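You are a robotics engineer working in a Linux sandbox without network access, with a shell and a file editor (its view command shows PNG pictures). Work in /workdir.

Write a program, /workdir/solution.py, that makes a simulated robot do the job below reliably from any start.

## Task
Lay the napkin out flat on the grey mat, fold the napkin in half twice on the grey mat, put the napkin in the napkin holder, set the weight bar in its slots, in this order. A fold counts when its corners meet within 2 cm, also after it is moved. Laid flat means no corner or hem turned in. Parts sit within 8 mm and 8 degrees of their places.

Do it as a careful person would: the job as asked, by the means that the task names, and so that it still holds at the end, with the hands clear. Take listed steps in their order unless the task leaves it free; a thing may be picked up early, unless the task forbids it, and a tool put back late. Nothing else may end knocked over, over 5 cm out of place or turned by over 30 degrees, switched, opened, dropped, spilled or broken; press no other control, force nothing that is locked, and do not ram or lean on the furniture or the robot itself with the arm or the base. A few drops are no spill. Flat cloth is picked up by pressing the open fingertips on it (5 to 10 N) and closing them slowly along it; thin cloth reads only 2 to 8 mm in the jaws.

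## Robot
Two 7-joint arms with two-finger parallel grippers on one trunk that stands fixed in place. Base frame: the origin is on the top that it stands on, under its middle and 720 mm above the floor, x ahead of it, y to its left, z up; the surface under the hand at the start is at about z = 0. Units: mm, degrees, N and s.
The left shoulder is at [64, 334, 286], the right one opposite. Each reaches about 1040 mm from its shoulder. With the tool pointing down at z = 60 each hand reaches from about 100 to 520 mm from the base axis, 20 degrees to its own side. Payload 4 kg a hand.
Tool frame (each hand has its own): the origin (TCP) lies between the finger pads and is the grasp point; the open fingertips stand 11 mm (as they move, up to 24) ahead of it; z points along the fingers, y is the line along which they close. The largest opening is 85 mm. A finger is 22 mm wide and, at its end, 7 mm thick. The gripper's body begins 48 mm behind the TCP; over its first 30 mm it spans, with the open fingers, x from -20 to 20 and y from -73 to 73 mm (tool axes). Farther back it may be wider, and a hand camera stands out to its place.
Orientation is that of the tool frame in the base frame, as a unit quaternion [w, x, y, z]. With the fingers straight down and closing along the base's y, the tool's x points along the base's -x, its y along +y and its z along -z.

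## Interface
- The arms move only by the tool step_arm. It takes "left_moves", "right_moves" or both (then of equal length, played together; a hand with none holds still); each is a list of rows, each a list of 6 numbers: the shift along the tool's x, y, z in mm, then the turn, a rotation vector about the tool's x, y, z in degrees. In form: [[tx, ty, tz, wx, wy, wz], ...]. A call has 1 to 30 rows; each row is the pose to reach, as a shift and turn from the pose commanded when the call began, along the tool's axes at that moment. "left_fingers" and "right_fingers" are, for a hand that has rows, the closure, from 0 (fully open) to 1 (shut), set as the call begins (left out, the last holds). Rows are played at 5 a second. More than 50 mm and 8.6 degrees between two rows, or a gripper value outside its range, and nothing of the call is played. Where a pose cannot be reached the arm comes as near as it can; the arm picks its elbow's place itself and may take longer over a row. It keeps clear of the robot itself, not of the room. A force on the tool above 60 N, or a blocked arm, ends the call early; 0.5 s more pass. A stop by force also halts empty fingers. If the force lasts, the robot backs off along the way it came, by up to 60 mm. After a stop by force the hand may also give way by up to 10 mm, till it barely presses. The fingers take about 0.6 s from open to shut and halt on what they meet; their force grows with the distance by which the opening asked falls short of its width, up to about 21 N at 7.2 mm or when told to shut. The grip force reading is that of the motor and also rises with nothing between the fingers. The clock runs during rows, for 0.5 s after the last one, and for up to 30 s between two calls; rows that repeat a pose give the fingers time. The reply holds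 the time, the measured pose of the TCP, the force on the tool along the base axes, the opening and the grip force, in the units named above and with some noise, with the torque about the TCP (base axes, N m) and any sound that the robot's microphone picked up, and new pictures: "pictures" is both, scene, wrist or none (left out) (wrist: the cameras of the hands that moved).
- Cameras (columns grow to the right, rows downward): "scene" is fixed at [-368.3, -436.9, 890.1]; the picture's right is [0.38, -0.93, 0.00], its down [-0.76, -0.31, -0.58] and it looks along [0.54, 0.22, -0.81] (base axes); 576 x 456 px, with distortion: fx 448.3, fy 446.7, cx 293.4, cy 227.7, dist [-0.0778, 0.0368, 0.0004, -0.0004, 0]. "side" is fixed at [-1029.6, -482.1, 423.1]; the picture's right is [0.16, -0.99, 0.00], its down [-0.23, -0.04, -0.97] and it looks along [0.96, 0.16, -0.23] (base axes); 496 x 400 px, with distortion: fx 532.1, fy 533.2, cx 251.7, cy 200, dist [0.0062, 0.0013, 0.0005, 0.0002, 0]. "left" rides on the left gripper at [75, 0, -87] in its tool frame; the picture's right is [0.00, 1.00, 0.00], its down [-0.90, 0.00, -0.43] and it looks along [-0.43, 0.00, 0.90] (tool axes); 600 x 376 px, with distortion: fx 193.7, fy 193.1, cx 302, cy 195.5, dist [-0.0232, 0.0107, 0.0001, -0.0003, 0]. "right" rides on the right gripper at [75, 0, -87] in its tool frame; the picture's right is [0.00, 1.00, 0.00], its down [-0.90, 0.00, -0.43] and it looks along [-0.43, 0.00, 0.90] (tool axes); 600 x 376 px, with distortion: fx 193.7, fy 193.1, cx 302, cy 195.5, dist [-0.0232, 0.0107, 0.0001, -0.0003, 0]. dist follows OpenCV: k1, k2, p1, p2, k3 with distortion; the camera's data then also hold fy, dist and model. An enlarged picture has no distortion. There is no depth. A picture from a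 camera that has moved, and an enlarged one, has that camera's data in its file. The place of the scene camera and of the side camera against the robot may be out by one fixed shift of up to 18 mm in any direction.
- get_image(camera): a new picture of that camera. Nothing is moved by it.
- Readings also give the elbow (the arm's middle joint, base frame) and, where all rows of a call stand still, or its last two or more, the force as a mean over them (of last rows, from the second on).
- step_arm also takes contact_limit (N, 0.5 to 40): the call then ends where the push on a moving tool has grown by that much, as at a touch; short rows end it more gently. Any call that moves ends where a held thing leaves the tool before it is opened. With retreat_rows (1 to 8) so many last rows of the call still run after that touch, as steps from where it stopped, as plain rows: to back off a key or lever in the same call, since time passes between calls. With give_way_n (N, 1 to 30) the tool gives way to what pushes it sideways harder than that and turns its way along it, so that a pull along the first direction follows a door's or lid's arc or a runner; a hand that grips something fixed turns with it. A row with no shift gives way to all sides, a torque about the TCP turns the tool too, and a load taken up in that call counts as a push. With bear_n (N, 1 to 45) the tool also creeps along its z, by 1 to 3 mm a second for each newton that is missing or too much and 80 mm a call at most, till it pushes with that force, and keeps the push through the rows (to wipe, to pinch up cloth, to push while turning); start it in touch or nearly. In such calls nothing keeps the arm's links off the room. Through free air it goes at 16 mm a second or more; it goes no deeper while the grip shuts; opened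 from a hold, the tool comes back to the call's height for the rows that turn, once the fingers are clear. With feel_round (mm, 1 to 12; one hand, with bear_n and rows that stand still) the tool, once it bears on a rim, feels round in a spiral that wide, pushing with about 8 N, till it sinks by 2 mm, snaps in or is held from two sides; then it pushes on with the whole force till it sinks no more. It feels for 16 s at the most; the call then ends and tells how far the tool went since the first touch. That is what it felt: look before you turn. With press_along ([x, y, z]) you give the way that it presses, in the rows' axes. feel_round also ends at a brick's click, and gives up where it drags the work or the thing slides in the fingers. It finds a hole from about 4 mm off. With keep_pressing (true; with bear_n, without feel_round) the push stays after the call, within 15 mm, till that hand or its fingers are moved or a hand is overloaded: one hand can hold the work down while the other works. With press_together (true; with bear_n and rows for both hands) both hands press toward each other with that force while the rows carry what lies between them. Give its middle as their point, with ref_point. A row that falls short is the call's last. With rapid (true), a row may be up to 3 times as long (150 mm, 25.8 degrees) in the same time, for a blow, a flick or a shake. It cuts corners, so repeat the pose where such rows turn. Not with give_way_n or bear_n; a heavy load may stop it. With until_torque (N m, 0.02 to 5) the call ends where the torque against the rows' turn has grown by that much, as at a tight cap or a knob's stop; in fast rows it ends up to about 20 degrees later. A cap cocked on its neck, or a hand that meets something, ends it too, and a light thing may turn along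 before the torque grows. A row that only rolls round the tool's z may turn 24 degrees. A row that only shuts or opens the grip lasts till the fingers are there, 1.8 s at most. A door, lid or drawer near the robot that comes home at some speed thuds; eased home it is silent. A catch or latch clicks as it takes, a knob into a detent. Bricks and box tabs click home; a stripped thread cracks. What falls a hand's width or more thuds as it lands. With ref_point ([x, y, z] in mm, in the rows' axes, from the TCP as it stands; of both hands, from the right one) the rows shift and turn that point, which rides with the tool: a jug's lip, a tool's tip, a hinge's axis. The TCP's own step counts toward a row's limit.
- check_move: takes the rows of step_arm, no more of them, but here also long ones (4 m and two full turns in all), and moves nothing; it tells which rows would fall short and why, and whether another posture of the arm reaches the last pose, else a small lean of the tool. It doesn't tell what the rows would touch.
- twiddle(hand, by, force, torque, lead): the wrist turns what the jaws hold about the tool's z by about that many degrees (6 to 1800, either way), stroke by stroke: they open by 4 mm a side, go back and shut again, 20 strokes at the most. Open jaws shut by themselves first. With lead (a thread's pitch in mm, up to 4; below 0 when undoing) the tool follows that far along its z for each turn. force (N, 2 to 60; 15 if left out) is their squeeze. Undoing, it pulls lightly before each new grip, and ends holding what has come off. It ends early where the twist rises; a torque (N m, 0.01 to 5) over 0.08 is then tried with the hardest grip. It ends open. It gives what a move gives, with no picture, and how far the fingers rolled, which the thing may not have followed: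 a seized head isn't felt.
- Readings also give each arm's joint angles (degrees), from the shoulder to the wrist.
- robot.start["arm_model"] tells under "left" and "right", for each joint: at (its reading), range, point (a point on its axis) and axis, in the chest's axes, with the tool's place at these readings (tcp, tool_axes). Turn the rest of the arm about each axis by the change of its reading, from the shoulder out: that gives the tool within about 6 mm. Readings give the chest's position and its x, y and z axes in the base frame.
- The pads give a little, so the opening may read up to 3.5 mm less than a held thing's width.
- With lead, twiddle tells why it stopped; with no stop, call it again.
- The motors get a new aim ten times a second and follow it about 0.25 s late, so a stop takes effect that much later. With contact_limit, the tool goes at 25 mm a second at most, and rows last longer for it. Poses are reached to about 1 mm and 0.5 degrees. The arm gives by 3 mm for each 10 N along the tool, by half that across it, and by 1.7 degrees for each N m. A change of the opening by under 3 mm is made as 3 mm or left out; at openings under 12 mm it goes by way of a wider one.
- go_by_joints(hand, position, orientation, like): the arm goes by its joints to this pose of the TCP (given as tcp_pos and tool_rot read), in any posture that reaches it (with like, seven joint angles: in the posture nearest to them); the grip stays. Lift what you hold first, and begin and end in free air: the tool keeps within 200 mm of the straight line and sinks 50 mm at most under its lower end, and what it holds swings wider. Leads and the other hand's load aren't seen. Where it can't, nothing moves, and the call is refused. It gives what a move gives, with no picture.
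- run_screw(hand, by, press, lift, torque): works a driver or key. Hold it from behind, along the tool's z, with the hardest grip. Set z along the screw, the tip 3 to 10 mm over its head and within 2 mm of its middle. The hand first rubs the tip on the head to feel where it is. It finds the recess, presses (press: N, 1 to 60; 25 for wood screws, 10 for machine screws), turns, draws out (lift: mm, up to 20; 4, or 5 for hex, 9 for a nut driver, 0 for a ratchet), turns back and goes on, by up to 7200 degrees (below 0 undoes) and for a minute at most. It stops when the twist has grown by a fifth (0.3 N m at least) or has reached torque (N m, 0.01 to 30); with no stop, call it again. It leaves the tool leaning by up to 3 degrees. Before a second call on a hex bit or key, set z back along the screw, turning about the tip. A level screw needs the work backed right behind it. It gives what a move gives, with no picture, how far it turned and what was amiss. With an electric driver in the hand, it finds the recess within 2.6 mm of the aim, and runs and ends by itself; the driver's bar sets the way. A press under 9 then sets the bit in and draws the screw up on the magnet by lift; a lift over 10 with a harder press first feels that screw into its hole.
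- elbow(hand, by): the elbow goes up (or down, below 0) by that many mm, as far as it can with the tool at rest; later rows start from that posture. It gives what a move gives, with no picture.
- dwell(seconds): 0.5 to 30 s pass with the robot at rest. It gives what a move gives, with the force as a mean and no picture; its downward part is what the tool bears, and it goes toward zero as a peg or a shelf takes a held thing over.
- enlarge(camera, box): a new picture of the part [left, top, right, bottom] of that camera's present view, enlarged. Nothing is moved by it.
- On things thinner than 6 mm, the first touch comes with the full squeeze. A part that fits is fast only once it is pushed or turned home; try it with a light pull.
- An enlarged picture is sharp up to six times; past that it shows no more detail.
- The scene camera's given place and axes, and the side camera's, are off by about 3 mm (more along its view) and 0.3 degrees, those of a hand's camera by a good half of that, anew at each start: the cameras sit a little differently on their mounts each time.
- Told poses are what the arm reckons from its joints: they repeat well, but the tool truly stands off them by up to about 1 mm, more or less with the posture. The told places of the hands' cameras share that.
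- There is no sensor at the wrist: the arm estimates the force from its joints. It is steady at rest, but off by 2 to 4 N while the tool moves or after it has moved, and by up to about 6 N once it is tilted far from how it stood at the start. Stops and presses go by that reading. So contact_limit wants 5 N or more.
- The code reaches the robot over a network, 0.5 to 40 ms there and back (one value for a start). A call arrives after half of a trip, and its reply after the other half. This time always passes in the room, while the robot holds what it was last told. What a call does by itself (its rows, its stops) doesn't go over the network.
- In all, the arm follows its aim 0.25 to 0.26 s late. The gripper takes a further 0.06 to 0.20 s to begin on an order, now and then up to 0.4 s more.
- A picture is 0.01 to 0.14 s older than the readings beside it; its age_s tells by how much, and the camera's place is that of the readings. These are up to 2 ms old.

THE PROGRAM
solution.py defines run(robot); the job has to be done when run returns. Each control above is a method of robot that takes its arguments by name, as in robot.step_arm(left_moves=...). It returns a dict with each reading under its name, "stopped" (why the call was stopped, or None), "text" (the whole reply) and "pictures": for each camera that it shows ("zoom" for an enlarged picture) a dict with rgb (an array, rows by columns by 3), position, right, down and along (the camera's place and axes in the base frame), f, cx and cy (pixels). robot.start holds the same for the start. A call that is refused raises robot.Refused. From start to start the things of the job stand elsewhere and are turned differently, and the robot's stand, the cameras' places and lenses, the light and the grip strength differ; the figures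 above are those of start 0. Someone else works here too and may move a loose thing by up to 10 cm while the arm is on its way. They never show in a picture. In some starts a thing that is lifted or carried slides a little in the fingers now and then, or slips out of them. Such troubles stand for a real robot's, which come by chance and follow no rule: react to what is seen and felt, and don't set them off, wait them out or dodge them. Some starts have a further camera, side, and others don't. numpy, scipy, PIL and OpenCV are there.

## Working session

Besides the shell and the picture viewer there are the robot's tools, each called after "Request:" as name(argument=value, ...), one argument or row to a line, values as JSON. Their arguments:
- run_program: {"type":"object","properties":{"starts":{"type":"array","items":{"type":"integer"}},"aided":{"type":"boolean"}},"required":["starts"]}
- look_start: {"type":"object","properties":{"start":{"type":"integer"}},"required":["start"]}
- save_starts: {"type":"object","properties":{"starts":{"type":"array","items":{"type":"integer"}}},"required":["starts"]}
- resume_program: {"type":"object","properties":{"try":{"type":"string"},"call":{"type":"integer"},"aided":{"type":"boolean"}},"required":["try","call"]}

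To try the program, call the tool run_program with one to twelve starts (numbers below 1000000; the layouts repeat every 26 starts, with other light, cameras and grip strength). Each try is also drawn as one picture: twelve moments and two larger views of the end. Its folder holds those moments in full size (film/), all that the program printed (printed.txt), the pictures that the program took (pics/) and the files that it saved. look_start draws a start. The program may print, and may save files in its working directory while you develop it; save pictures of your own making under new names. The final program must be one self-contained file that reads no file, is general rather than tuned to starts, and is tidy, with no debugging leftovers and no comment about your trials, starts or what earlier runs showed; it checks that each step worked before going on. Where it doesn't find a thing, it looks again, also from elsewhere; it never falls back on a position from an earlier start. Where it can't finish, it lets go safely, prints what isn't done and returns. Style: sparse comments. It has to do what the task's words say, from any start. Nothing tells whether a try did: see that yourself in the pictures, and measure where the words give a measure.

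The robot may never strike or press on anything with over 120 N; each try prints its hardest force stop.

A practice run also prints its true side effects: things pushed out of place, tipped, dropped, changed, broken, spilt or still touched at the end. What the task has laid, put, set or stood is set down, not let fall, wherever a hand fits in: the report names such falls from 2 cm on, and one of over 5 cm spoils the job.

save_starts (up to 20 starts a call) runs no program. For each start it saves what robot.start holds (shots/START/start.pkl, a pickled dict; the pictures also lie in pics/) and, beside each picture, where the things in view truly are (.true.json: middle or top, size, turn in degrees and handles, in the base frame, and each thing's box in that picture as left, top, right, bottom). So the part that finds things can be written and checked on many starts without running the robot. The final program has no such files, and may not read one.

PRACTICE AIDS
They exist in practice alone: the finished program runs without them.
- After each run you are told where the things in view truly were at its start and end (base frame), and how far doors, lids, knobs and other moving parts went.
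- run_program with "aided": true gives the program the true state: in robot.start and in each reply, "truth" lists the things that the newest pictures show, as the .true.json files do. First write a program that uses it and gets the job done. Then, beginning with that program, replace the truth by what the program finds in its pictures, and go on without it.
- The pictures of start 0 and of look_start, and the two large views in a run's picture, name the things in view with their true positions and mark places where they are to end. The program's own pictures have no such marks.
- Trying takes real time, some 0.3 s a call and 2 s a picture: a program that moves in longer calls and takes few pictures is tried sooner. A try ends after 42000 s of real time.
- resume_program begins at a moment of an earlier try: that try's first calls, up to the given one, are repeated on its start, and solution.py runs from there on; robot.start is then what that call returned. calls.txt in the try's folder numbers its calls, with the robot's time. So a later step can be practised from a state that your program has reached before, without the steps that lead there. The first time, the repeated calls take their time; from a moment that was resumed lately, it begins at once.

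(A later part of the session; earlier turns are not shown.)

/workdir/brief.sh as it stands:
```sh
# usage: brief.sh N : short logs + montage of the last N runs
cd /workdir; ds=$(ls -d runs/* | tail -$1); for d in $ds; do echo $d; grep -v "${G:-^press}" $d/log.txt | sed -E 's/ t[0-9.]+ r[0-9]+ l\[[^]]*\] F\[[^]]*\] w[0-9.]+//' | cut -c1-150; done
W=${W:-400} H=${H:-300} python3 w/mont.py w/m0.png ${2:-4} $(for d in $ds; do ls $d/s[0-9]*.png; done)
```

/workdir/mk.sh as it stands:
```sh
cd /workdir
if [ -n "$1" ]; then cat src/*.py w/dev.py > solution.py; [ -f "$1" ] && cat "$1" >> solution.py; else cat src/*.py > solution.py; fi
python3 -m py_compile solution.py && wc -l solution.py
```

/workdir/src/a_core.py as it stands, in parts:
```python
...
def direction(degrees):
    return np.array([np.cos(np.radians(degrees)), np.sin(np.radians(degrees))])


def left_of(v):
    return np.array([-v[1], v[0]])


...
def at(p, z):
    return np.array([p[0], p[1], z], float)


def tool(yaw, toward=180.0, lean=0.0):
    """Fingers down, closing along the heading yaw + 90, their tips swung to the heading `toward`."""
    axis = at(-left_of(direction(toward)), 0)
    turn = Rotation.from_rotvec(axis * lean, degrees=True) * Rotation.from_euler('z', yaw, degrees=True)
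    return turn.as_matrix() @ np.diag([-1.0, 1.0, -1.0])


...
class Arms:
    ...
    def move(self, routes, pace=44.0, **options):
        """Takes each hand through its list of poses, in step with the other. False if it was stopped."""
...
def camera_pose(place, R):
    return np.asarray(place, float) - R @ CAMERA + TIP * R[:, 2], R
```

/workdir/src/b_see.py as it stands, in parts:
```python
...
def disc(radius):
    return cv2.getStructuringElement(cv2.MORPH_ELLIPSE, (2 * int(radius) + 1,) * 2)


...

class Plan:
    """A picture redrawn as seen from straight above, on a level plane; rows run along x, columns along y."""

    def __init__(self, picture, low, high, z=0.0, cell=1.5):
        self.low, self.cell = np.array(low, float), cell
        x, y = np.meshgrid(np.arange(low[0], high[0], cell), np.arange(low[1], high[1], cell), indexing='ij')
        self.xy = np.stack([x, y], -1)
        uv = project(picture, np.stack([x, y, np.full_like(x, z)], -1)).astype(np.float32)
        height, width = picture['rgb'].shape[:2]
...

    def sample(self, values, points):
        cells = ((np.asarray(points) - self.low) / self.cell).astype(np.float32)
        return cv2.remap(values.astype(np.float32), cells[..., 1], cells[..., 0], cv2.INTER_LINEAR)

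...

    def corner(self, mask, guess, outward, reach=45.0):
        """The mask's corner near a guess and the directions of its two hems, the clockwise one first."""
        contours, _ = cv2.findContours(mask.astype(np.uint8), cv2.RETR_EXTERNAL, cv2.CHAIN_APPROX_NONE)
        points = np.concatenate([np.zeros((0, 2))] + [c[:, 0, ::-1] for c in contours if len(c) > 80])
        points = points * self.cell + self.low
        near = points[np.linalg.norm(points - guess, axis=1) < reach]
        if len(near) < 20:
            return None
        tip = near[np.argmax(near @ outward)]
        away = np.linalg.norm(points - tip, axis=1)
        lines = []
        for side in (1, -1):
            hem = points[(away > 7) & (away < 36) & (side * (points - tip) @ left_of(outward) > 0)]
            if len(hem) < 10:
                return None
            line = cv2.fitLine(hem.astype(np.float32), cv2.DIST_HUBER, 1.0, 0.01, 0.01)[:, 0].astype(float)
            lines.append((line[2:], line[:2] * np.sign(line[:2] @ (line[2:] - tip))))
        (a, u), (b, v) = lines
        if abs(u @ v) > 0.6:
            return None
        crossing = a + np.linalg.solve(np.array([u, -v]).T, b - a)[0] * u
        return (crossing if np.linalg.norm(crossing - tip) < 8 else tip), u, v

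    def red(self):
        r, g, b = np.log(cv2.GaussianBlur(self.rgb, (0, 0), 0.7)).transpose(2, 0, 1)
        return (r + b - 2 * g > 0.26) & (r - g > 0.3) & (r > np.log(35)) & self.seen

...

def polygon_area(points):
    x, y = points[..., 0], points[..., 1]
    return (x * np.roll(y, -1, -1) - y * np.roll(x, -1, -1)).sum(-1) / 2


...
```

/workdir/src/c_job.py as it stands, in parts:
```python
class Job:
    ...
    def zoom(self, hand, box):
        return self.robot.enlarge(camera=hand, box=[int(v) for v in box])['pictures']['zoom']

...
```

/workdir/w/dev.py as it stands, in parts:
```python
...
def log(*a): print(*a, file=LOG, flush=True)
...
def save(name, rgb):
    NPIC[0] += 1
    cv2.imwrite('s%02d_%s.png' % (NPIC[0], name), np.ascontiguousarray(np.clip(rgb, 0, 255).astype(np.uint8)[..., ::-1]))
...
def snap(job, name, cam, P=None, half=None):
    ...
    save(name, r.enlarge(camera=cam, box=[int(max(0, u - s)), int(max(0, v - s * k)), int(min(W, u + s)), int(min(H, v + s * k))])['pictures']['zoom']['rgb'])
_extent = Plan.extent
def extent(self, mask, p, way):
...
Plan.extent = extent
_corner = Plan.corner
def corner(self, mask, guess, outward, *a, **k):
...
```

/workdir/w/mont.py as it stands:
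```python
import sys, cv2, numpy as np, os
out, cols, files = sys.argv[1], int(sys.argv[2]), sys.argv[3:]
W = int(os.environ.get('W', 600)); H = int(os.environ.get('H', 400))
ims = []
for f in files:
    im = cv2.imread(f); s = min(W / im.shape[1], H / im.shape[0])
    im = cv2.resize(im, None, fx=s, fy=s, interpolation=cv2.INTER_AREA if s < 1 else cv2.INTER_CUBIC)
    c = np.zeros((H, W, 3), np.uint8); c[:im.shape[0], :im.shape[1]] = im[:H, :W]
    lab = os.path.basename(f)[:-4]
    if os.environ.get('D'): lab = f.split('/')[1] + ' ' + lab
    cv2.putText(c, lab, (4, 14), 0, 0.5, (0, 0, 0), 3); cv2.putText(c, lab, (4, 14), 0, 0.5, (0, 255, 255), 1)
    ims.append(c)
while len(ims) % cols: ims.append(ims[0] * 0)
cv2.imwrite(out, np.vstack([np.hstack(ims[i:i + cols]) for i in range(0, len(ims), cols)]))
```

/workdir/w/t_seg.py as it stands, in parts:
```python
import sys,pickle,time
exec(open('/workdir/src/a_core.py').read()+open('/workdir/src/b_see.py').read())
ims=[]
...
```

View /workdir/w/m0.png

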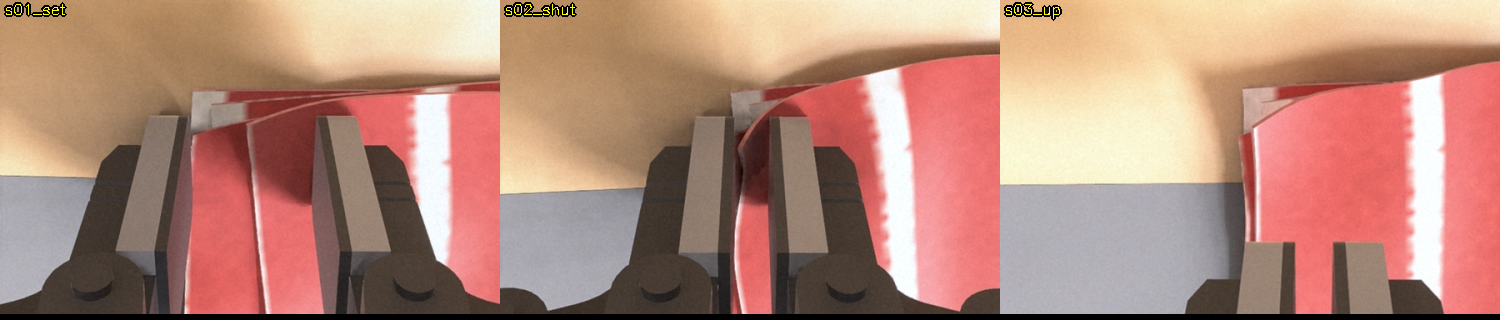

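```bash
cd /workdir && python3 - <<'EOF'
import json,glob,pickle,numpy as np
print(json.dumps(json.load(open(sorted(glob.glob('shots/0/pics/*scene*.true.json'))[0])))[:2500])
for s in range(26):
    T={}
    for f in glob.glob('shots/%d/pics/*.true.json'%s):
        j=json.load(open(f)); j=j if isinstance(j,list) else j.get('things',j)
        for t in j: T.setdefault(t['name'],[]).append(t)
    b=T.get('weight bar',[{}])[0]; h=T.get('napkin holder',[{}])[0]; m=T.get('grey mat',[{}])[0]; n=T.get('napkin',[{}])[0]
    st=pickle.load(open('shots/%d/start.pkl'%s,'rb'))
    print(s,'bar',b.get('middle'),b.get('turn',b.get('turned')),'holder',h.get('top',h.get('middle')),h.get('turn'),'mat',m.get('top'),'nap',n.get('middle'),n.get('lies_open'),list(st['pictures']), sorted(T))
EOF
```

```text
{"time_s": 0.0, "things": [{"name": "napkin", "centre": [184.0, -89.0, 10.0], "corners": [[99.0, 96.0, 8.0], [20.0, -163.0, 1.0], [190.0, -290.0, 2.0], [357.0, 31.0, 1.0]], "top_z": 45.0, "own_corners": [[99.0, 96.0, 8.0], [20.0, -163.0, 1.0], [156.0, -241.0, 4.0], [326.0, 29.0, 2.0]], "lies_open": 0.57, "box": [159, 163, 298, 289]}, {"name": "grey mat", "top": [182.0, -180.0, 0.0], "size": [520.0, 460.0], "yaw": -90.0}, {"name": "napkin holder", "top": [100.0, -580.0, 4.0], "size": [228.0, 228.0], "yaw": -90.0}, {"name": "weight bar", "centre": [299.0, -519.0, 17.0], "size": [256.0, 28.0, 34.0], "yaw": -112.0, "tilt": 0, "foot_top_z": [0.0, 34.0], "box": [381, 207, 477, 279]}]}
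0 bar None None holder [100.0, -580.0, 4.0] None mat [182.0, -180.0, 0.0] nap None 0.57 ['scene', 'right', 'left', 'side'] ['grey mat', 'napkin', 'napkin holder', 'weight bar']
1 bar None None holder [100.0, -580.0, 4.0] None mat [182.0, -180.0, 0.0] nap None 0.53 ['scene', 'right', 'left', 'side'] ['grey mat', 'napkin', 'napkin holder', 'weight bar']
2 bar None None holder [100.0, -580.0, 4.0] None mat [182.0, -180.0, 0.0] nap None 0.56 ['scene', 'right', 'left', 'side'] ['grey mat', 'napkin', 'napkin holder', 'weight bar']
3 bar None None holder [100.0, -580.0, 4.0] None mat None nap None 0.53 ['scene', 'right', 'left', 'side'] ['napkin', 'napkin holder', 'weight bar']
4 bar None None holder [100.0, -580.0, 4.0] None mat [182.0, -180.0, 0.0] nap None 0.57 ['scene', 'right', 'left', 'side'] ['grey mat', 'napkin', 'napkin holder', 'weight bar']
5 bar None None holder [100.0, -530.0, 4.0] None mat [182.0, -130.0, 0.0] nap None 0.56 ['scene', 'right', 'left', 'side'] ['grey mat', 'napkin', 'napkin holder', 'weight bar']
6 bar None None holder [100.0, -580.0, 4.0] None mat [182.0, -180.0, 0.0] nap None 0.55 ['scene', 'right', 'left', 'side'] ['grey mat', 'napkin', 'napkin holder', 'weight bar']
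7 bar None None holder [100.0, -580.0, 4.0] None mat [182.0, -180.0, 0.0] nap None 0.58 ['scene', 'right', 'left', 'side'] ['grey mat', 'napkin', 'napkin holder', 'weight bar']
8 bar None None holder [100.0, -580.0, 4.0] None mat [182.0, -180.0, 0.0] nap None 0.52 ['scene', 'right', 'left', 'side'] ['grey mat', 'napkin', 'napkin holder', 'weight bar']
9 bar None None holder [100.0, -580.0, 4.0] None mat [182.0, -180.0, 0.0] nap None 0.51 ['scene', 'right', 'left', 'side'] ['grey mat', 'napkin', 'napkin holder', 'weight bar']
10 bar None None holder [100.0, -580.0, 4.0] None mat [182.0, -180.0, 0.0] nap None 0.54 ['scene', 'right', 'left', 'side'] ['grey mat', 'napkin', 'napkin holder', 'weight bar']
11 bar None None holder [100.0, -580.0, 4.0] None mat [182.0, -180.0, 0.0] nap None 0.54 ['scene', 'right', 'left', 'side'] ['grey mat', 'napkin', 'napkin holder', 'weight bar']
12 bar None None holder [100.0, -580.0, 4.0] None mat [182.0, -180.0, 0.0] nap None 0.53 ['scene', 'right', 'left', 'side'] ['grey mat', 'napkin', 'napkin holder', 'weight bar']
13 bar None None holder [100.0, -580.0, 4.0] None mat [182.0, -180.0, 0.0] nap None 0.53 ['scene', 'right', 'left', 'side'] ['grey mat', 'napkin', 'napkin holder', 'weight bar']
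14 bar None None holder [100.0, -580.0, 4.0] None mat [182.0, -180.0, 0.0] nap None 0.52 ['scene', 'right', 'left', 'side'] ['grey mat', 'napkin', 'napkin holder', 'weight bar']
15 bar None None holder [100.0, -580.0, 4.0] None mat [182.0, -180.0, 0.0] nap None 0.54 ['scene', 'right', 'left', 'side'] ['grey mat', 'napkin', 'napkin holder', 'weight bar']
16 bar None None holder [100.0, -580.0, 4.0] None mat [182.0, -180.0, 0.0] nap None 0.54 ['scene', 'right', 'left', 'side'] ['grey mat', 'napkin', 'napkin holder', 'weight bar']
17 bar None None holder [100.0, -580.0, 4.0] None mat [182.0, -180.0, 0.0] nap None 0.54 ['scene', 'right', 'left', 'side'] ['grey mat', 'napkin', 'napkin holder', 'weight bar']
18 bar None None holder [100.0, -580.0, 4.0] None mat [182.0, -180.0, 0.0] nap None 0.55 ['scene', 'right', 'left', 'side'] ['grey mat', 'napkin', 'napkin holder', 'weight bar']
19 bar None None holder [100.0, -580.0, 4.0] None mat [182.0, -180.0, 0.0] nap None 0.53 ['scene', 'right', 'left', 'side'] ['grey mat', 'napkin', 'napkin holder', 'weight bar']
20 bar None None holder [100.0, -580.0, 4.0] None mat [182.0, -180.0, 0.0] nap None 0.58 ['scene', 'right', 'left', 'side'] ['grey mat', 'napkin', 'napkin holder', 'weight bar']
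21 bar None None holder [100.0, -580.0, 4.0] None mat [182.0, -180.0, 0.0] nap None 0.51 ['scene', 'right', 'left', 'side'] ['grey mat', 'napkin', 'napkin holder', 'weight bar']
22 bar None None holder [100.0, -580.0, 4.0] None mat [182.0, -180.0, 0.0] nap None 0.52 ['scene', 'right', 'left', 'side'] ['grey mat', 'napkin', 'napkin holder', 'weight bar']
23 bar None None holder [100.0, -580.0, 4.0] None mat [182.0, -180.0, 0.0] nap None 0.54 ['scene', 'right', 'left', 'side'] ['grey mat', 'napkin', 'napkin holder', 'weight bar']
24 bar None None holder [100.0, -580.0, 4.0] None mat [182.0, -180.0, 0.0] nap None 0.52 ['scene', 'right', 'left', 'side'] ['grey mat', 'napkin', 'napkin holder', 'weight bar']
25 bar None None holder [100.0, -580.0, 4.0] None mat [182.0, -180.0, 0.0] nap None 0.53 ['scene', 'right', 'left', 'side'] ['grey mat', 'napkin', 'napkin holder', 'weight bar']
```

View /workdir/start0/pics/000_scene.png

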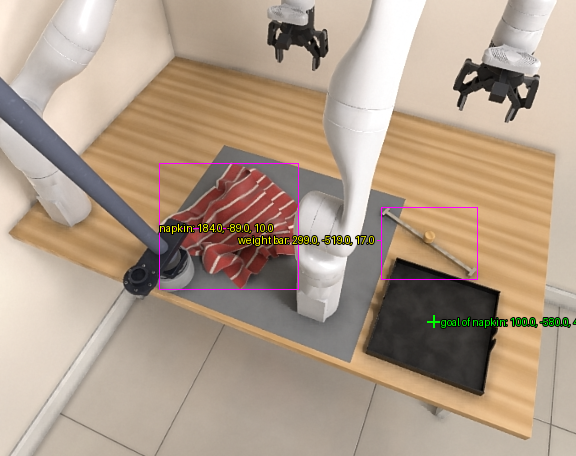

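```bash
cd /workdir && python3 - <<'EOF'
import json,glob,pickle,numpy as np,cv2
ims=[]
for s in range(26):
    T={}
    for f in glob.glob('shots/%d/pics/*.true.json'%s):
        for t in json.load(open(f))['things']: T.setdefault(t['name'],t)
    b=T['weight bar']; st=pickle.load(open('shots/%d/start.pkl'%s,'rb'))
    print(s,b['centre'],b['yaw'],b['size'],'nap',T['napkin']['centre'], 'R',np.round(st['right_tcp_pos']),'L',np.round(st['left_tcp_pos']))
    ims.append(cv2.resize(st['pictures']['scene']['rgb'][100:450,100:570,::-1],(330,246),interpolation=cv2.INTER_AREA))
ims+= [ims[0]*0]*4
cv2.imwrite('w/m0.png',np.vstack([np.hstack(ims[i:i+6]) for i in range(0,30,6)]))
EOF
```

```text
0 [299.0, -519.0, 17.0] -112.0 [256.0, 28.0, 34.0] nap [184.0, -89.0, 10.0] R [ 427. -537.  309.] L [536. -91. 237.]
1 [267.0, -630.0, 17.0] 90.0 [256.0, 28.0, 34.0] nap [239.0, -159.0, 11.0] R [ 168. -662.  334.] L [377.  -6. 344.]
2 [273.0, -563.0, 17.0] -83.0 [256.0, 28.0, 34.0] nap [209.0, -63.0, 10.0] R [ 209. -782.  294.] L [541. -54. 299.]
3 [293.0, -529.0, 17.0] -82.0 [256.0, 28.0, 34.0] nap [221.0, -142.0, 11.0] R [ 485. -575.  255.] L [543.  -9. 311.]
4 [283.0, -641.0, 17.0] 79.0 [256.0, 28.0, 34.0] nap [215.0, -120.0, 10.0] R [ 168. -662.  322.] L [374. -42. 331.]
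5 [296.0, -474.0, 17.0] -77.0 [256.0, 28.0, 34.0] nap [235.0, -65.0, 12.0] R [ 449. -604.  254.] L [369. -74. 327.]
6 [298.0, -495.0, 17.0] -94.0 [256.0, 28.0, 34.0] nap [223.0, -140.0, 10.0] R [ 409. -600.  340.] L [376.  -3. 255.]
7 [271.0, -450.0, 17.0] -79.0 [256.0, 28.0, 34.0] nap [267.0, -108.0, 11.0] R [ 419. -468.  341.] L [538. -78. 303.]
8 [275.0, -477.0, 17.0] -91.0 [256.0, 28.0, 34.0] nap [208.0, -118.0, 11.0] R [ 431. -617.  258.] L [543. -18. 311.]
9 [274.0, -534.0, 17.0] -89.0 [256.0, 28.0, 34.0] nap [263.0, -126.0, 12.0] R [ 364. -511.  342.] L [376. -24. 248.]
10 [275.0, -670.0, 17.0] 80.0 [256.0, 28.0, 34.0] nap [213.0, -107.0, 10.0] R [ 169. -662.  321.] L [544. -17. 326.]
11 [298.0, -572.0, 17.0] -77.0 [256.0, 28.0, 34.0] nap [199.0, -152.0, 10.0] R [ 464. -551.  323.] L [375. -34. 266.]
12 [278.0, -510.0, 17.0] 93.0 [256.0, 28.0, 34.0] nap [193.0, -150.0, 11.0] R [ 428. -502.  251.] L [543.  -5. 330.]
13 [298.0, -532.0, 17.0] -82.0 [256.0, 28.0, 34.0] nap [233.0, -118.0, 10.0] R [ 389. -525.  308.] L [452. -84. 252.]
14 [280.0, -570.0, 17.0] -98.0 [256.0, 28.0, 34.0] nap [218.0, -121.0, 11.0] R [ 426. -653.  240.] L [543. -26. 283.]
15 [294.0, -616.0, 17.0] -77.0 [256.0, 28.0, 34.0] nap [253.0, -35.0, 11.0] R [ 458. -629.  277.] L [541. -47. 285.]
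16 [282.0, -525.0, 17.0] 96.0 [256.0, 28.0, 34.0] nap [270.0, -94.0, 10.0] R [ 379. -584.  323.] L [452. -84. 255.]
17 [300.0, -514.0, 17.0] -86.0 [256.0, 28.0, 34.0] nap [255.0, -62.0, 9.0] R [ 401. -482.  292.] L [543. -10. 308.]
18 [272.0, -606.0, 17.0] -97.0 [256.0, 28.0, 34.0] nap [263.0, -122.0, 10.0] R [ 400. -558.  345.] L [543. -17. 319.]
19 [279.0, -460.0, 17.0] 82.0 [256.0, 28.0, 34.0] nap [184.0, -84.0, 11.0] R [ 417. -519.  332.] L [372. -54. 336.]
20 [277.0, -476.0, 17.0] -90.0 [256.0, 28.0, 34.0] nap [206.0, -129.0, 11.0] R [ 436. -451.  343.] L [539. -70. 286.]
21 [275.0, -540.0, 17.0] -88.0 [256.0, 28.0, 34.0] nap [215.0, -169.0, 11.0] R [ 424. -622.  275.] L [374. -37. 257.]
22 [291.0, -479.0, 17.0] -89.0 [256.0, 28.0, 34.0] nap [252.0, -140.0, 12.0] R [ 462. -594.  276.] L [375. -29. 263.]
23 [272.0, -549.0, 17.0] -89.0 [256.0, 28.0, 34.0] nap [185.0, -159.0, 10.0] R [ 487. -573.  261.] L [372. -58. 327.]
24 [294.0, -608.0, 17.0] -114.0 [256.0, 28.0, 34.0] nap [266.0, -130.0, 12.0] R [ 170. -662.  342.] L [376. -15. 259.]
25 [290.0, -459.0, 17.0] -103.0 [256.0, 28.0, 34.0] nap [247.0, -68.0, 10.0] R [ 432. -463.  258.] L [540. -60. 302.]
```

View /workdir/w/m0.png

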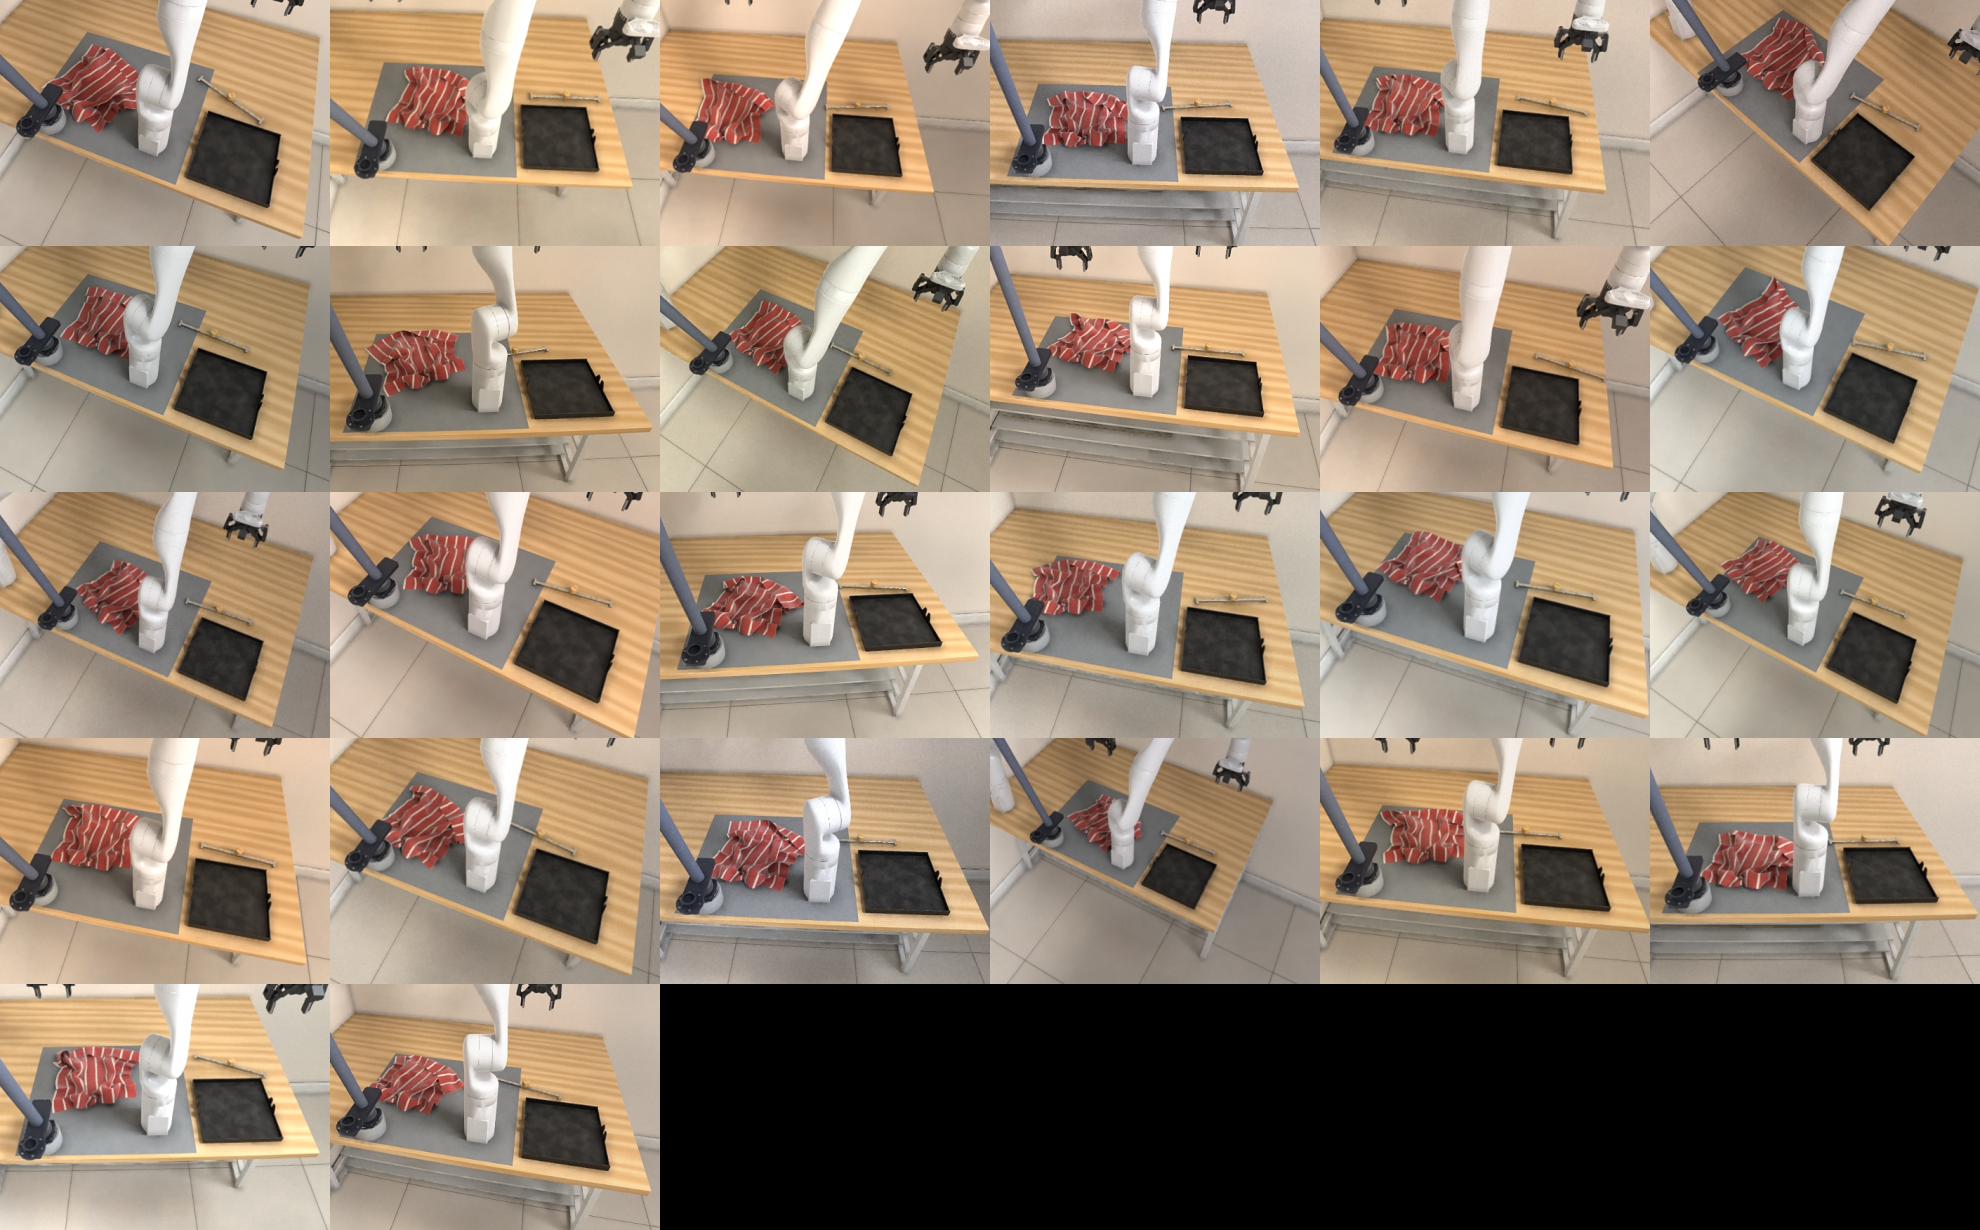

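```bash
cd /workdir && tail -3 runs/054_start12/calls.txt && cat > w/e1.py <<'EOF'
def run(robot):
    job=Job(robot); arms=job.arms; K={}
    R=tool(0,180,25)
    arms.move({'right':[((200,-600,200),tool(45)),camera_pose((100,-580,300),R)]},opening=85,pictures='wrist')
    K['h']=arms.now['pictures']['right']; save('h',K['h']['rgb'])
    K['hz']=job.zoom('right',(150,70,454,261)); save('hz',K['hz']['rgb'])
    snap(job,'post','side',(100,-697,25),45)
    snap(job,'post','side',(100,-463,25),45)
    snap(job,'post','right',(100,-697,25),40)
    snap(job,'post','right',(100,-463,25),40)
    arms.move({'right':[camera_pose((280,-540,300),R)]},pictures='wrist')
    K['b']=arms.now['pictures']['right']; save('b',K['b']['rgb'])
    arms.move({'right':[((278,-510,70),R)]},pictures='wrist',opening=60)
    K['bc']=arms.now['pictures']['right']; save('bc',K['bc']['rgb'])
    snap(job,'knob','side',(278,-510,17),40)
    snap(job,'end','side',(285,-634,5),40)
    snap(job,'knob','right',(278,-510,17),40)
    snap(job,'end','right',(285,-634,5),30)
    pickle.dump(K,open('keep.pkl','wb'))
EOF
sh mk.sh w/e1.py
```

```text
110 143.5 s step_arm
111 145.0 s step_arm
112 145.1 s enlarge
583 solution.py
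```

Request:
resume_program(
  try="054_start12",
  call=112,
  aided=true,
)

```text
start 12: the program ran to its end; ended at 153 s after 17 calls; force stops 0; side effects: none; picture: runs/061_start12/film.png
truly, at the start (base frame, mm): napkin middle [193.0, -150.0, 11.0], its own corners [[129.0, 37.0, 1.0], [25.0, -216.0, 1.0], [153.0, -303.0, 2.0], [294.0, -48.0, 3.0]], 53% lying open; grey mat top [182.0, -180.0, 0.0], turned -90.0 degrees; napkin holder top [100.0, -580.0, 4.0], turned -90.0 degrees; weight bar middle [278.0, -510.0, 17.0], turned 93.0 degrees; napkin holder middle [100.0, -580.0, 21.0], turned -90.0 degrees
truly, at the end (base frame, mm): napkin middle [106.0, -577.0, 8.0], its own corners [[209.0, -657.0, 5.0], [190.0, -657.0, 16.0], [207.0, -648.0, 7.0], [207.0, -654.0, 6.0]], 25% lying open; grey mat top [182.0, -180.0, 0.0], turned -90.0 degrees; napkin holder top [100.0, -580.0, 4.0], turned -90.0 degrees; weight bar middle [278.0, -510.0, 17.0], turned 93.0 degrees; napkin holder middle [100.0, -580.0, 21.0], turned -90.0 degrees; fittings case leaflet middle [404.0, -480.0, -172.0], turned -90.0 degrees
```

```bash
cd /workdir && G=xxx W=500 H=380 sh brief.sh 1 4
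```

```text
runs/061_start12
run:13           r[121,-580,168] F[-1,-1,0] w85.2 | [[209,-657,5],[190,-657,16],[207,-648,7],[207,-654,6]] 0.25 35.0
run:5            r[300,-541,168] F[0,-2,-1] w85.2 | [[209,-657,5],[190,-657,16],[207,-648,7],[207,-654,6]] 0.25 35.0
run:3            r[279,-509,70] F[0,-2,0] w60.4 | [[209,-657,5],[190,-657,16],[207,-648,7],[207,-654,6]] 0.25 35.0
```

View /workdir/w/m0.png

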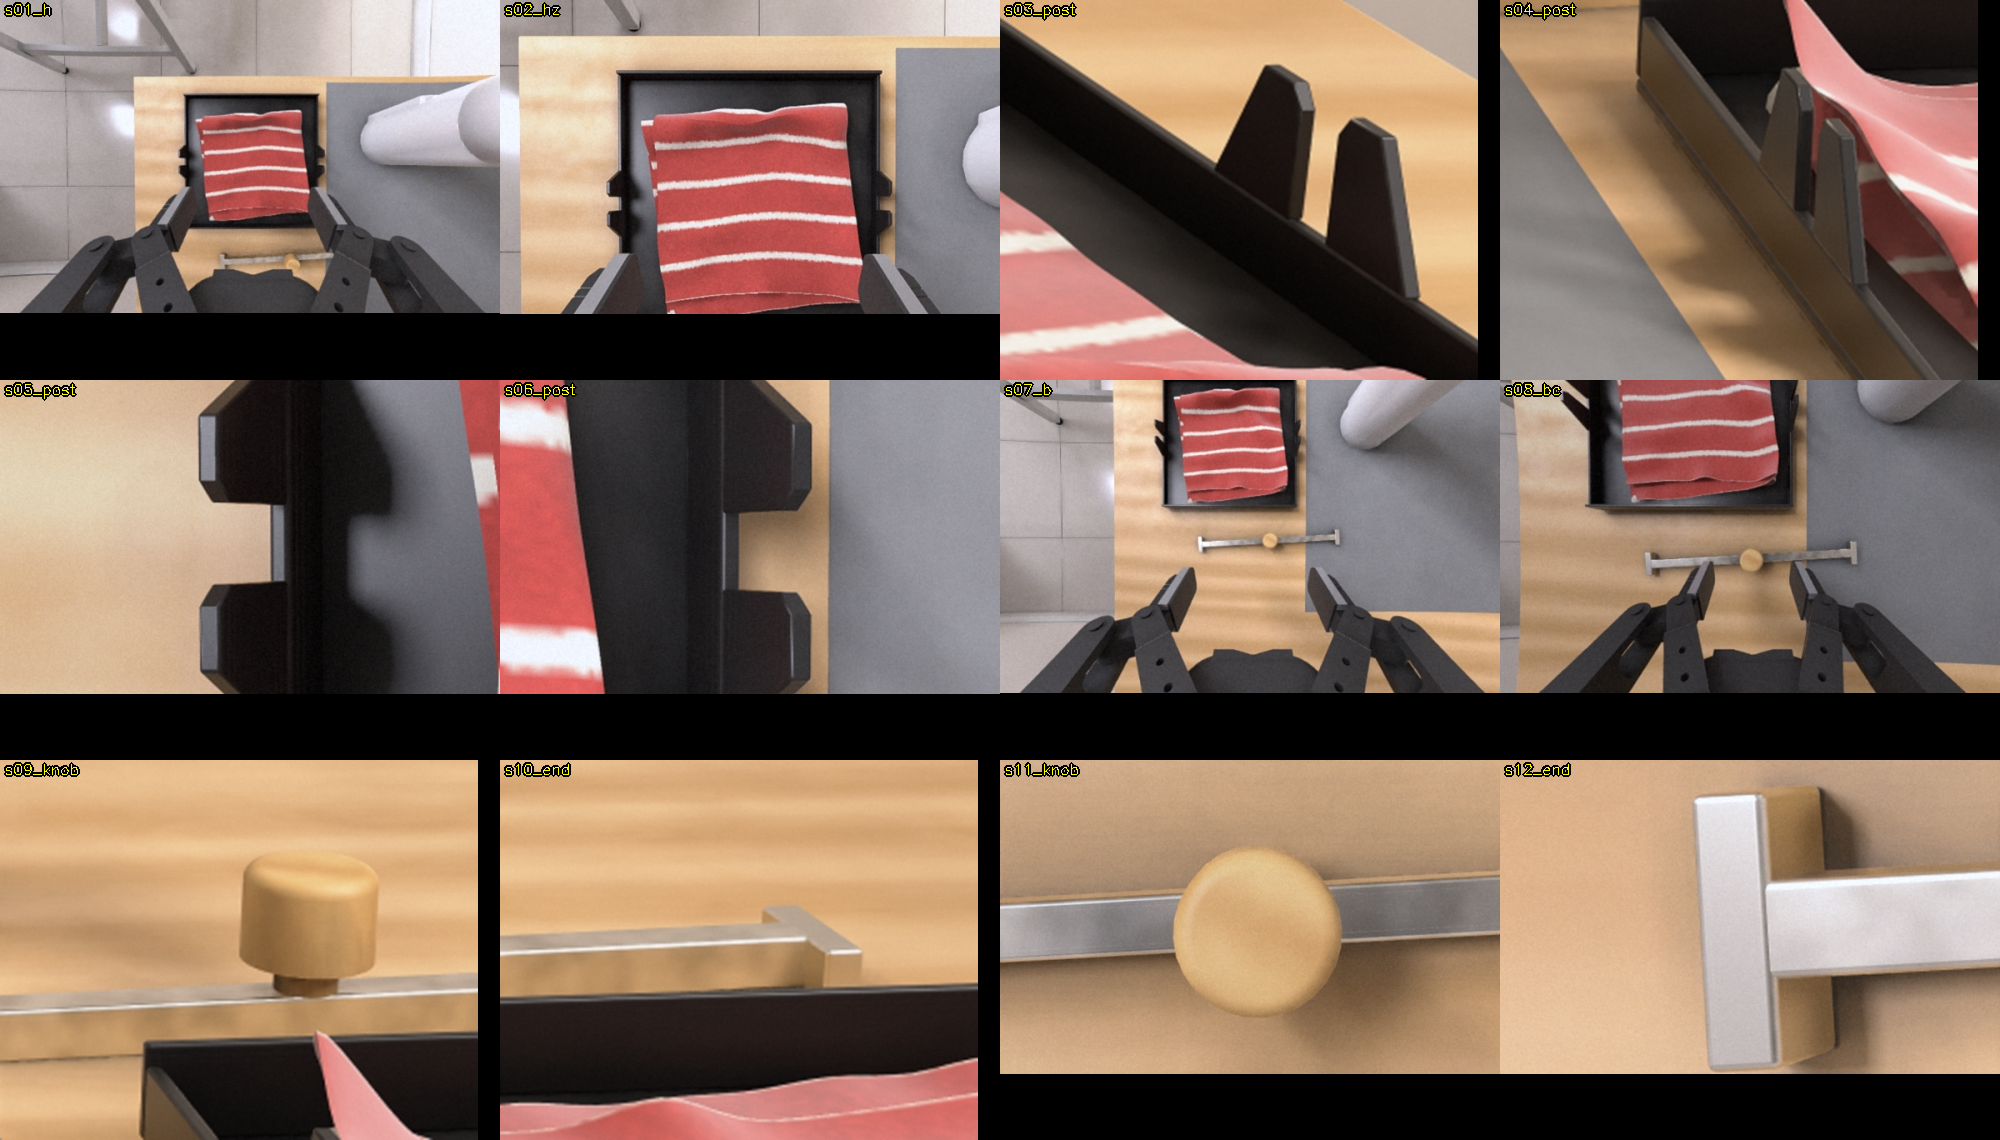

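```bash
cd /workdir && python3 - <<'EOF'
import re
s=open('src/b_see.py').read()
a=s.index('    def sample(self'); b=s.index('    def corner(self')
new='''    def match(self, edges, yaws, where=True):
        """The score, place and heading at which an outline fits best; its edges run along its own x or y."""
        look = np.log(cv2.GaussianBlur(self.rgb, (0, 0), 0.8))
        slope = np.stack(np.gradient(look, axis=(0, 1)), -1)
        points = np.concatenate([np.linspace(a, b, int(np.hypot(*np.subtract(a, b)) * 2 / self.cell)) for a, b in edges])
        signs = np.concatenate([np.full(int(np.hypot(*np.subtract(a, b)) * 2 / self.cell), 1.0 if a[1] == b[1] else -1.0)
                                for a, b in edges])
        half = int(np.linalg.norm(points, axis=1).max() / self.cell) + 2
        best = (-1.0, None, None)
        for yaw in yaws:
            axes = np.array([direction(yaw), left_of(direction(yaw))])
            along, across = (np.linalg.norm(slope @ axis.astype(np.float32), axis=-1) for axis in axes)
            strength = (across - along) / (across + along + 0.05) * self.seen
            kernel = np.zeros((2 * half + 1,) * 2, np.float32)
            np.add.at(kernel, tuple(np.round(points @ axes / self.cell + half).astype(int).T), signs / len(signs))
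            score = cv2.filter2D(strength.astype(np.float32), -1, kernel, borderType=cv2.BORDER_CONSTANT) * where
            index = np.unravel_index(np.argmax(score), score.shape)
            if score[index] > best[0]:
                best = float(score[index]), self.xy[index].copy(), float(yaw)
        return best

'''
s=s[:a]+new+s[b:]
s=s.replace('''class Plan:''','''def box(x, y):
    """The edges of a rectangle that spans the two intervals."""
    return [((x[0], v), (x[1], v)) for v in y] + [((u, y[0]), (u, y[1])) for u in x]


class Plan:''')
open('src/b_see.py','w').write(s)
d=open('w/dev.py').read()
a=d.index('_extent = '); b=d.index('_corner = ')
open('w/dev.py','w').write(d[:a]+d[b:])
EOF
cat > w/t_match.py <<'EOF'
import sys,glob,pickle,time,json; sys.path.insert(0,'w')
exec(open('src/a_core.py').read()+open('src/b_see.py').read())
BAR=box((-121.5,-14),(-5,5))[:2]+box((14,121.5),(-5,5))[:2]+box((-128,-121.5),(-14,14))+box((121.5,128),(-14,14))
def locate(pic,edges,z,low,high,yaws):
    s,p,yaw=Plan(pic,low,high,z,2.0).match(edges,yaws)
    plan=Plan(pic,p-160,p+160,z,0.8)
    s2,p2,yaw2=plan.match(edges,yaw+np.arange(-2,2.1,0.25),np.linalg.norm(plan.xy-p,axis=-1)<8)
    return round(s,2),round(s2,2),p2.round(1),yaw2
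K=pickle.load(open('runs/061_start12/keep.pkl','rb'))
for k in 'h','hz','b':
    for half,z in ((116,16),(117,16),(117,20),(116,20),(118,16)):
        t=time.time(); print(k,half,z,locate(K[k],box((-half,half),(-half,half)),z,(-100,-800),(350,-300),range(-12,13,3)),round(time.time()-t,2))
for k in 'b','bc':
    t=time.time(); print(k,locate(K[k],BAR,10,(100,-900),(520,-200),range(46,135,2)),round(time.time()-t,2))
for f in sorted(glob.glob('runs/014_start*/keep.pkl')):
    K=pickle.load(open(f,'rb')); print(f,{k:np.round(v['position']).tolist() for k,v in K.items() if isinstance(v,dict)})
    for k in 'h','zh':
        print(k,locate(K[k],box((-117,117),(-117,117)),16,(-100,-800),(350,-300),range(-12,13,3)),locate(K[k],BAR,10,(100,-900),(520,-200),range(46,135,2)))
    print('mat',Plan(K['a'],(-100,-520),(520,220),0,2.0).match(box((-230,230),(-260,260)),range(-6,7,2)), Plan(K['zl'],(-100,-520),(520,220),0,2.0).match(box((-230,230),(-260,260)),range(-6,7,2)))
EOF
python3 w/t_match.py
```

```text
h 116 16 (0.65, 0.57, array([ 104.8, -580.8]), -0.25) 0.58
h 117 16 (0.64, 0.6, array([ 100.8, -578.4]), 0.25) 0.54
h 117 20 (0.65, 0.59, array([ 101.6, -580. ]), 0.0) 0.55
h 116 20 (0.66, 0.6, array([ 100.8, -578.4]), 0.0) 0.57
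h 118 16 (0.65, 0.59, array([ 101.6, -580. ]), 0.0) 0.56
hz 116 16 (0.48, 0.44, array([  99.6, -581.2]), -0.5) 0.55
hz 117 16 (0.47, 0.44, array([  99.6, -578. ]), 0.25) 0.57
hz 117 20 (0.45, 0.4, array([  99.2, -580. ]), 0.0) 0.57
hz 116 20 (0.46, 0.42, array([  98.4, -578.4]), 0.0) 0.56
hz 118 16 (0.44, 0.41, array([  99.2, -579.2]), -0.25) 0.57
b 116 16 (0.68, 0.6, array([ 112., -580.]), 0.0) 0.57
b 117 16 (0.68, 0.55, array([ 112.8, -578.4]), 0.0) 0.58
b 117 20 (0.63, 0.47, array([ 117.6, -575.6]), -0.25) 0.58
b 116 20 (0.63, 0.5, array([ 116. , -577.2]), 0.0) 0.59
b 118 16 (0.62, 0.48, array([ 114., -578.]), -0.25) 0.59
b (0.54, 0.49, array([ 220. , -579.2]), 89.75) 0.92
bc (0.57, 0.49, array([ 220., -582.]), 89.5) 0.92Traceback (most recent call last):
  File "/workdir/w/t_match.py", line 16, in <module>
    K=pickle.load(open(f,'rb')); print(f,{k:np.round(v['position']).tolist() for k,v in K.items() if isinstance(v,dict)})
                                                     ~^^^^^^^^^^^^
KeyError: 'position'
```

```bash
cd /workdir && python3 - <<'EOF'
s=open('src/b_see.py').read()
a=s.index('    def match(self'); b=s.index('    def corner(self')
new='''    def wood(self):
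        """About one on the wooden top, about zero on everything grey, black or red."""
        yellow = cv2.GaussianBlur(self.rgb[..., 1] - self.rgb[..., 2], (0, 0), 0.7)
        low, high = np.percentile(yellow[self.seen], (15, 92))
        return np.clip((yellow - low) / max(high - low, 10), 0, 0.8) / 0.8

    def match(self, values, boxes, yaws, where=True):
        """Score, place and heading at which a shape stands out best; a box is (offset, half length, half width)."""
        half = int((max(np.hypot(abs(offset) + a, b) for offset, a, b in boxes) + 10) / self.cell)
        grid = np.stack(np.mgrid[-half:half + 1, -half:half + 1], -1).astype(np.float32) * self.cell
        best = (-np.inf, None, None)
        for yaw in yaws:
            u, v = grid @ direction(yaw), grid @ left_of(direction(yaw))
            inside = np.max([np.minimum(a - abs(u - offset), b - abs(v)) for offset, a, b in boxes], 0)
            shape = np.clip(inside / self.cell + 0.5, 0, 1).astype(np.float32)
            kernel = shape - cv2.GaussianBlur(shape, (0, 0), 3 / self.cell)
            score = cv2.filter2D(values.astype(np.float32), -1, kernel / (kernel * shape).sum())
            score = np.where(where, score, -1)
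            index = np.unravel_index(np.argmax(score), score.shape)
            if score[index] > best[0]:
                best = float(score[index]), self.xy[index].copy(), float(yaw)
        return best

'''
s=s[:a]+new+s[b:]
a=s.index('def box(x, y)'); b=s.index('class Plan:')
s=s[:a]+s[b:]
s=s.replace('''def polygon_area(points):''','''def solid(plan):
    return 1 - plan.wood()


def slender(plan):
    return cv2.morphologyEx(plan.wood(), cv2.MORPH_BLACKHAT, disc(10 / plan.cell))


def locate(picture, feature, boxes, z, low, high, yaws):
    """Finds a shape whose middle lies between two points, at first roughly and then finely."""
    size = max(np.hypot(abs(offset) + a, b) for offset, a, b in boxes) + 20
    for cell in (2.0, 0.8):
        plan = Plan(picture, np.subtract(low, size), np.add(high, size), z, cell)
        where = ((plan.xy >= low) & (plan.xy <= high)).all(-1)
        score, place, yaw = plan.match(feature(plan), boxes, yaws, where)
        low, high, yaws = place - 5, place + 5, yaw + np.arange(-1.5, 1.6, 0.25)
    return score, place, yaw


def polygon_area(points):''')
open('src/b_see.py','w').write(s)
EOF
cat > w/t_match.py <<'EOF'
import sys,glob,pickle,time,json; sys.path.insert(0,'w')
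exec(open('src/a_core.py').read()+open('src/b_see.py').read())
BAR=[(-68,54,5),(68,54,5),(-124.7,3.3,14),(124.7,3.3,14)]
def f(r): return '%.2f %s %.2f'%(r[0],r[1].round(1),r[2])
K=pickle.load(open('runs/061_start12/keep.pkl','rb'))
for k in 'h','hz','b':
    for half,z in ((116.5,16),(117,16),(117,20),(116,20),(118,16)):
        t=time.time(); print(k,half,z,f(locate(K[k],solid,[(0,half,half)],z,(0,-720),(250,-440),range(-12,13,2))),round(time.time()-t,2))
for k in 'h','b','bc':
    t=time.time(); print(k,f(locate(K[k],slender,BAR,10,(230,-800),(450,-300),range(46,135,2))),round(time.time()-t,2))
for fn in sorted(glob.glob('runs/014_start*/keep.pkl')):
    K=pickle.load(open(fn,'rb')); print(fn,{k:list(v)[:3] for k,v in K.items() if isinstance(v,dict)})
EOF
python3 w/t_match.py
```

```text
h 116.5 16 0.27 [  97.5 -580.9] -0.25 0.35
h 117 16 0.29 [  98.1 -581.1] -0.50 0.33
h 117 20 0.39 [ 100.5 -581.1] -0.50 0.33
h 116 20 0.35 [  99.7 -580.3] 0.00 0.33
h 118 16 0.36 [  99.6 -580.8] -0.25 0.33
hz 116.5 16 0.29 [  97.1 -581.7] -0.25 0.32
hz 117 16 0.30 [  97.7 -580.3] -0.25 0.32
hz 117 20 0.36 [  99.7 -579.5] 0.00 0.32
hz 116 20 0.35 [  98.5 -580.3] 0.00 0.32
hz 118 16 0.35 [  99.2 -580. ] -0.25 0.34
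b 116.5 16 0.24 [ 100.7 -580.1] -0.25 0.32
b 117 16 0.22 [  -4.3 -579.1] 0.50 0.33
b 117 20 0.30 [ 100.5 -578.7] 0.00 0.32
b 116 20 0.30 [ 101.7 -579.5] 0.00 0.32
b 118 16 0.29 [  98.4 -579.6] -0.25 0.34
h 0.25 [ 278.3 -509.7] 92.75 0.37
b 0.23 [ 278.3 -508.9] 92.75 0.37
bc 0.28 [ 278.3 -508.9] 92.75 0.37
runs/014_start0/keep.pkl {'a': ['stopped', 'text', 'time'], 'zl': ['stopped', 'text', '1.74 times; it has an f, cx and cy of its own'], 'zr': ['stopped', 'text', '1.74 times; it has an f, cx and cy of its own'], 'h': ['stopped', 'text', 'time'], 'zh': ['stopped', 'text', '1.74 times; it has an f, cx and cy of its own']}
runs/014_start12/keep.pkl {'a': ['stopped', 'text', 'time'], 'zl': ['stopped', 'text', '1.74 times; it has an f, cx and cy of its own'], 'zr': ['stopped', 'text', '1.74 times; it has an f, cx and cy of its own'], 'h': ['stopped', 'text', 'time'], 'zh': ['stopped', 'text', '1.74 times; it has an f, cx and cy of its own']}
runs/014_start2/keep.pkl {'a': ['stopped', 'text', 'time'], 'zl': ['stopped', 'text', '1.74 times; it has an f, cx and cy of its own'], 'zr': ['stopped', 'text', '1.74 times; it has an f, cx and cy of its own'], 'h': ['stopped', 'text', 'time'], 'zh': ['stopped', 'text', '1.74 times; it has an f, cx and cy of its own']}
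runs/014_start5/keep.pkl {'a': ['stopped', 'text', 'time'], 'zl': ['stopped', 'text', '1.74 times; it has an f, cx and cy of its own'], 'zr': ['stopped', 'text', '1.74 times; it has an f, cx and cy of its own'], 'h': ['stopped', 'text', 'time'], 'zh': ['stopped', 'text', '1.74 times; it has an f, cx and cy of its own']}
runs/014_start7/keep.pkl {'a': ['stopped', 'text', 'time'], 'zl': ['stopped', 'text', '1.74 times; it has an f, cx and cy of its own'], 'zr': ['stopped', 'text', '1.74 times; it has an f, cx and cy of its own'], 'h': ['stopped', 'text', 'time'], 'zh': ['stopped', 'text', '1.74 times; it has an f, cx and cy of its own']}
runs/014_start9/keep.pkl {'a': ['stopped', 'text', 'time'], 'zl': ['stopped', 'text', '1.74 times; it has an f, cx and cy of its own'], 'zr': ['stopped', 'text', '1.74 times; it has an f, cx and cy of its own'], 'h': ['stopped', 'text', 'time'], 'zh': ['stopped', 'text', '1.74 times; it has an f, cx and cy of its own']}
```

```bash
cd /workdir && cat > w/t2.py <<'EOF'
import sys,glob,pickle,time,json; sys.path.insert(0,'w')
exec(open('src/a_core.py').read()+open('src/b_see.py').read())
pics=[pickle.load(open('runs/061_start12/keep.pkl','rb'))['h']]
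for fn in sorted(glob.glob('runs/014_start*/keep.pkl'))[:5]:
    K=pickle.load(open(fn,'rb')); pics.append(K['h']['pictures']['right']); print(np.round(pics[-1]['position']))
cols=[]
for p in pics:
    P=Plan(p,(-60,-830),(460,-300),14,1.6)
    g=lambda m: np.repeat((np.clip(m,0,1)*255)[...,None],3,-1)
    cols.append(np.vstack([P.rgb[...,::-1],g(P.wood()),g(slender(P))]))
cv2.imwrite('w/m0.png',np.clip(np.hstack(cols),0,255).astype(np.uint8))
EOF
python3 w/t2.py
```

```text
[ 229. -570.  271.]
[ 230. -570.  270.]
[ 229. -570.  270.]
[ 230. -570.  270.]
[ 230. -570.  270.]
```

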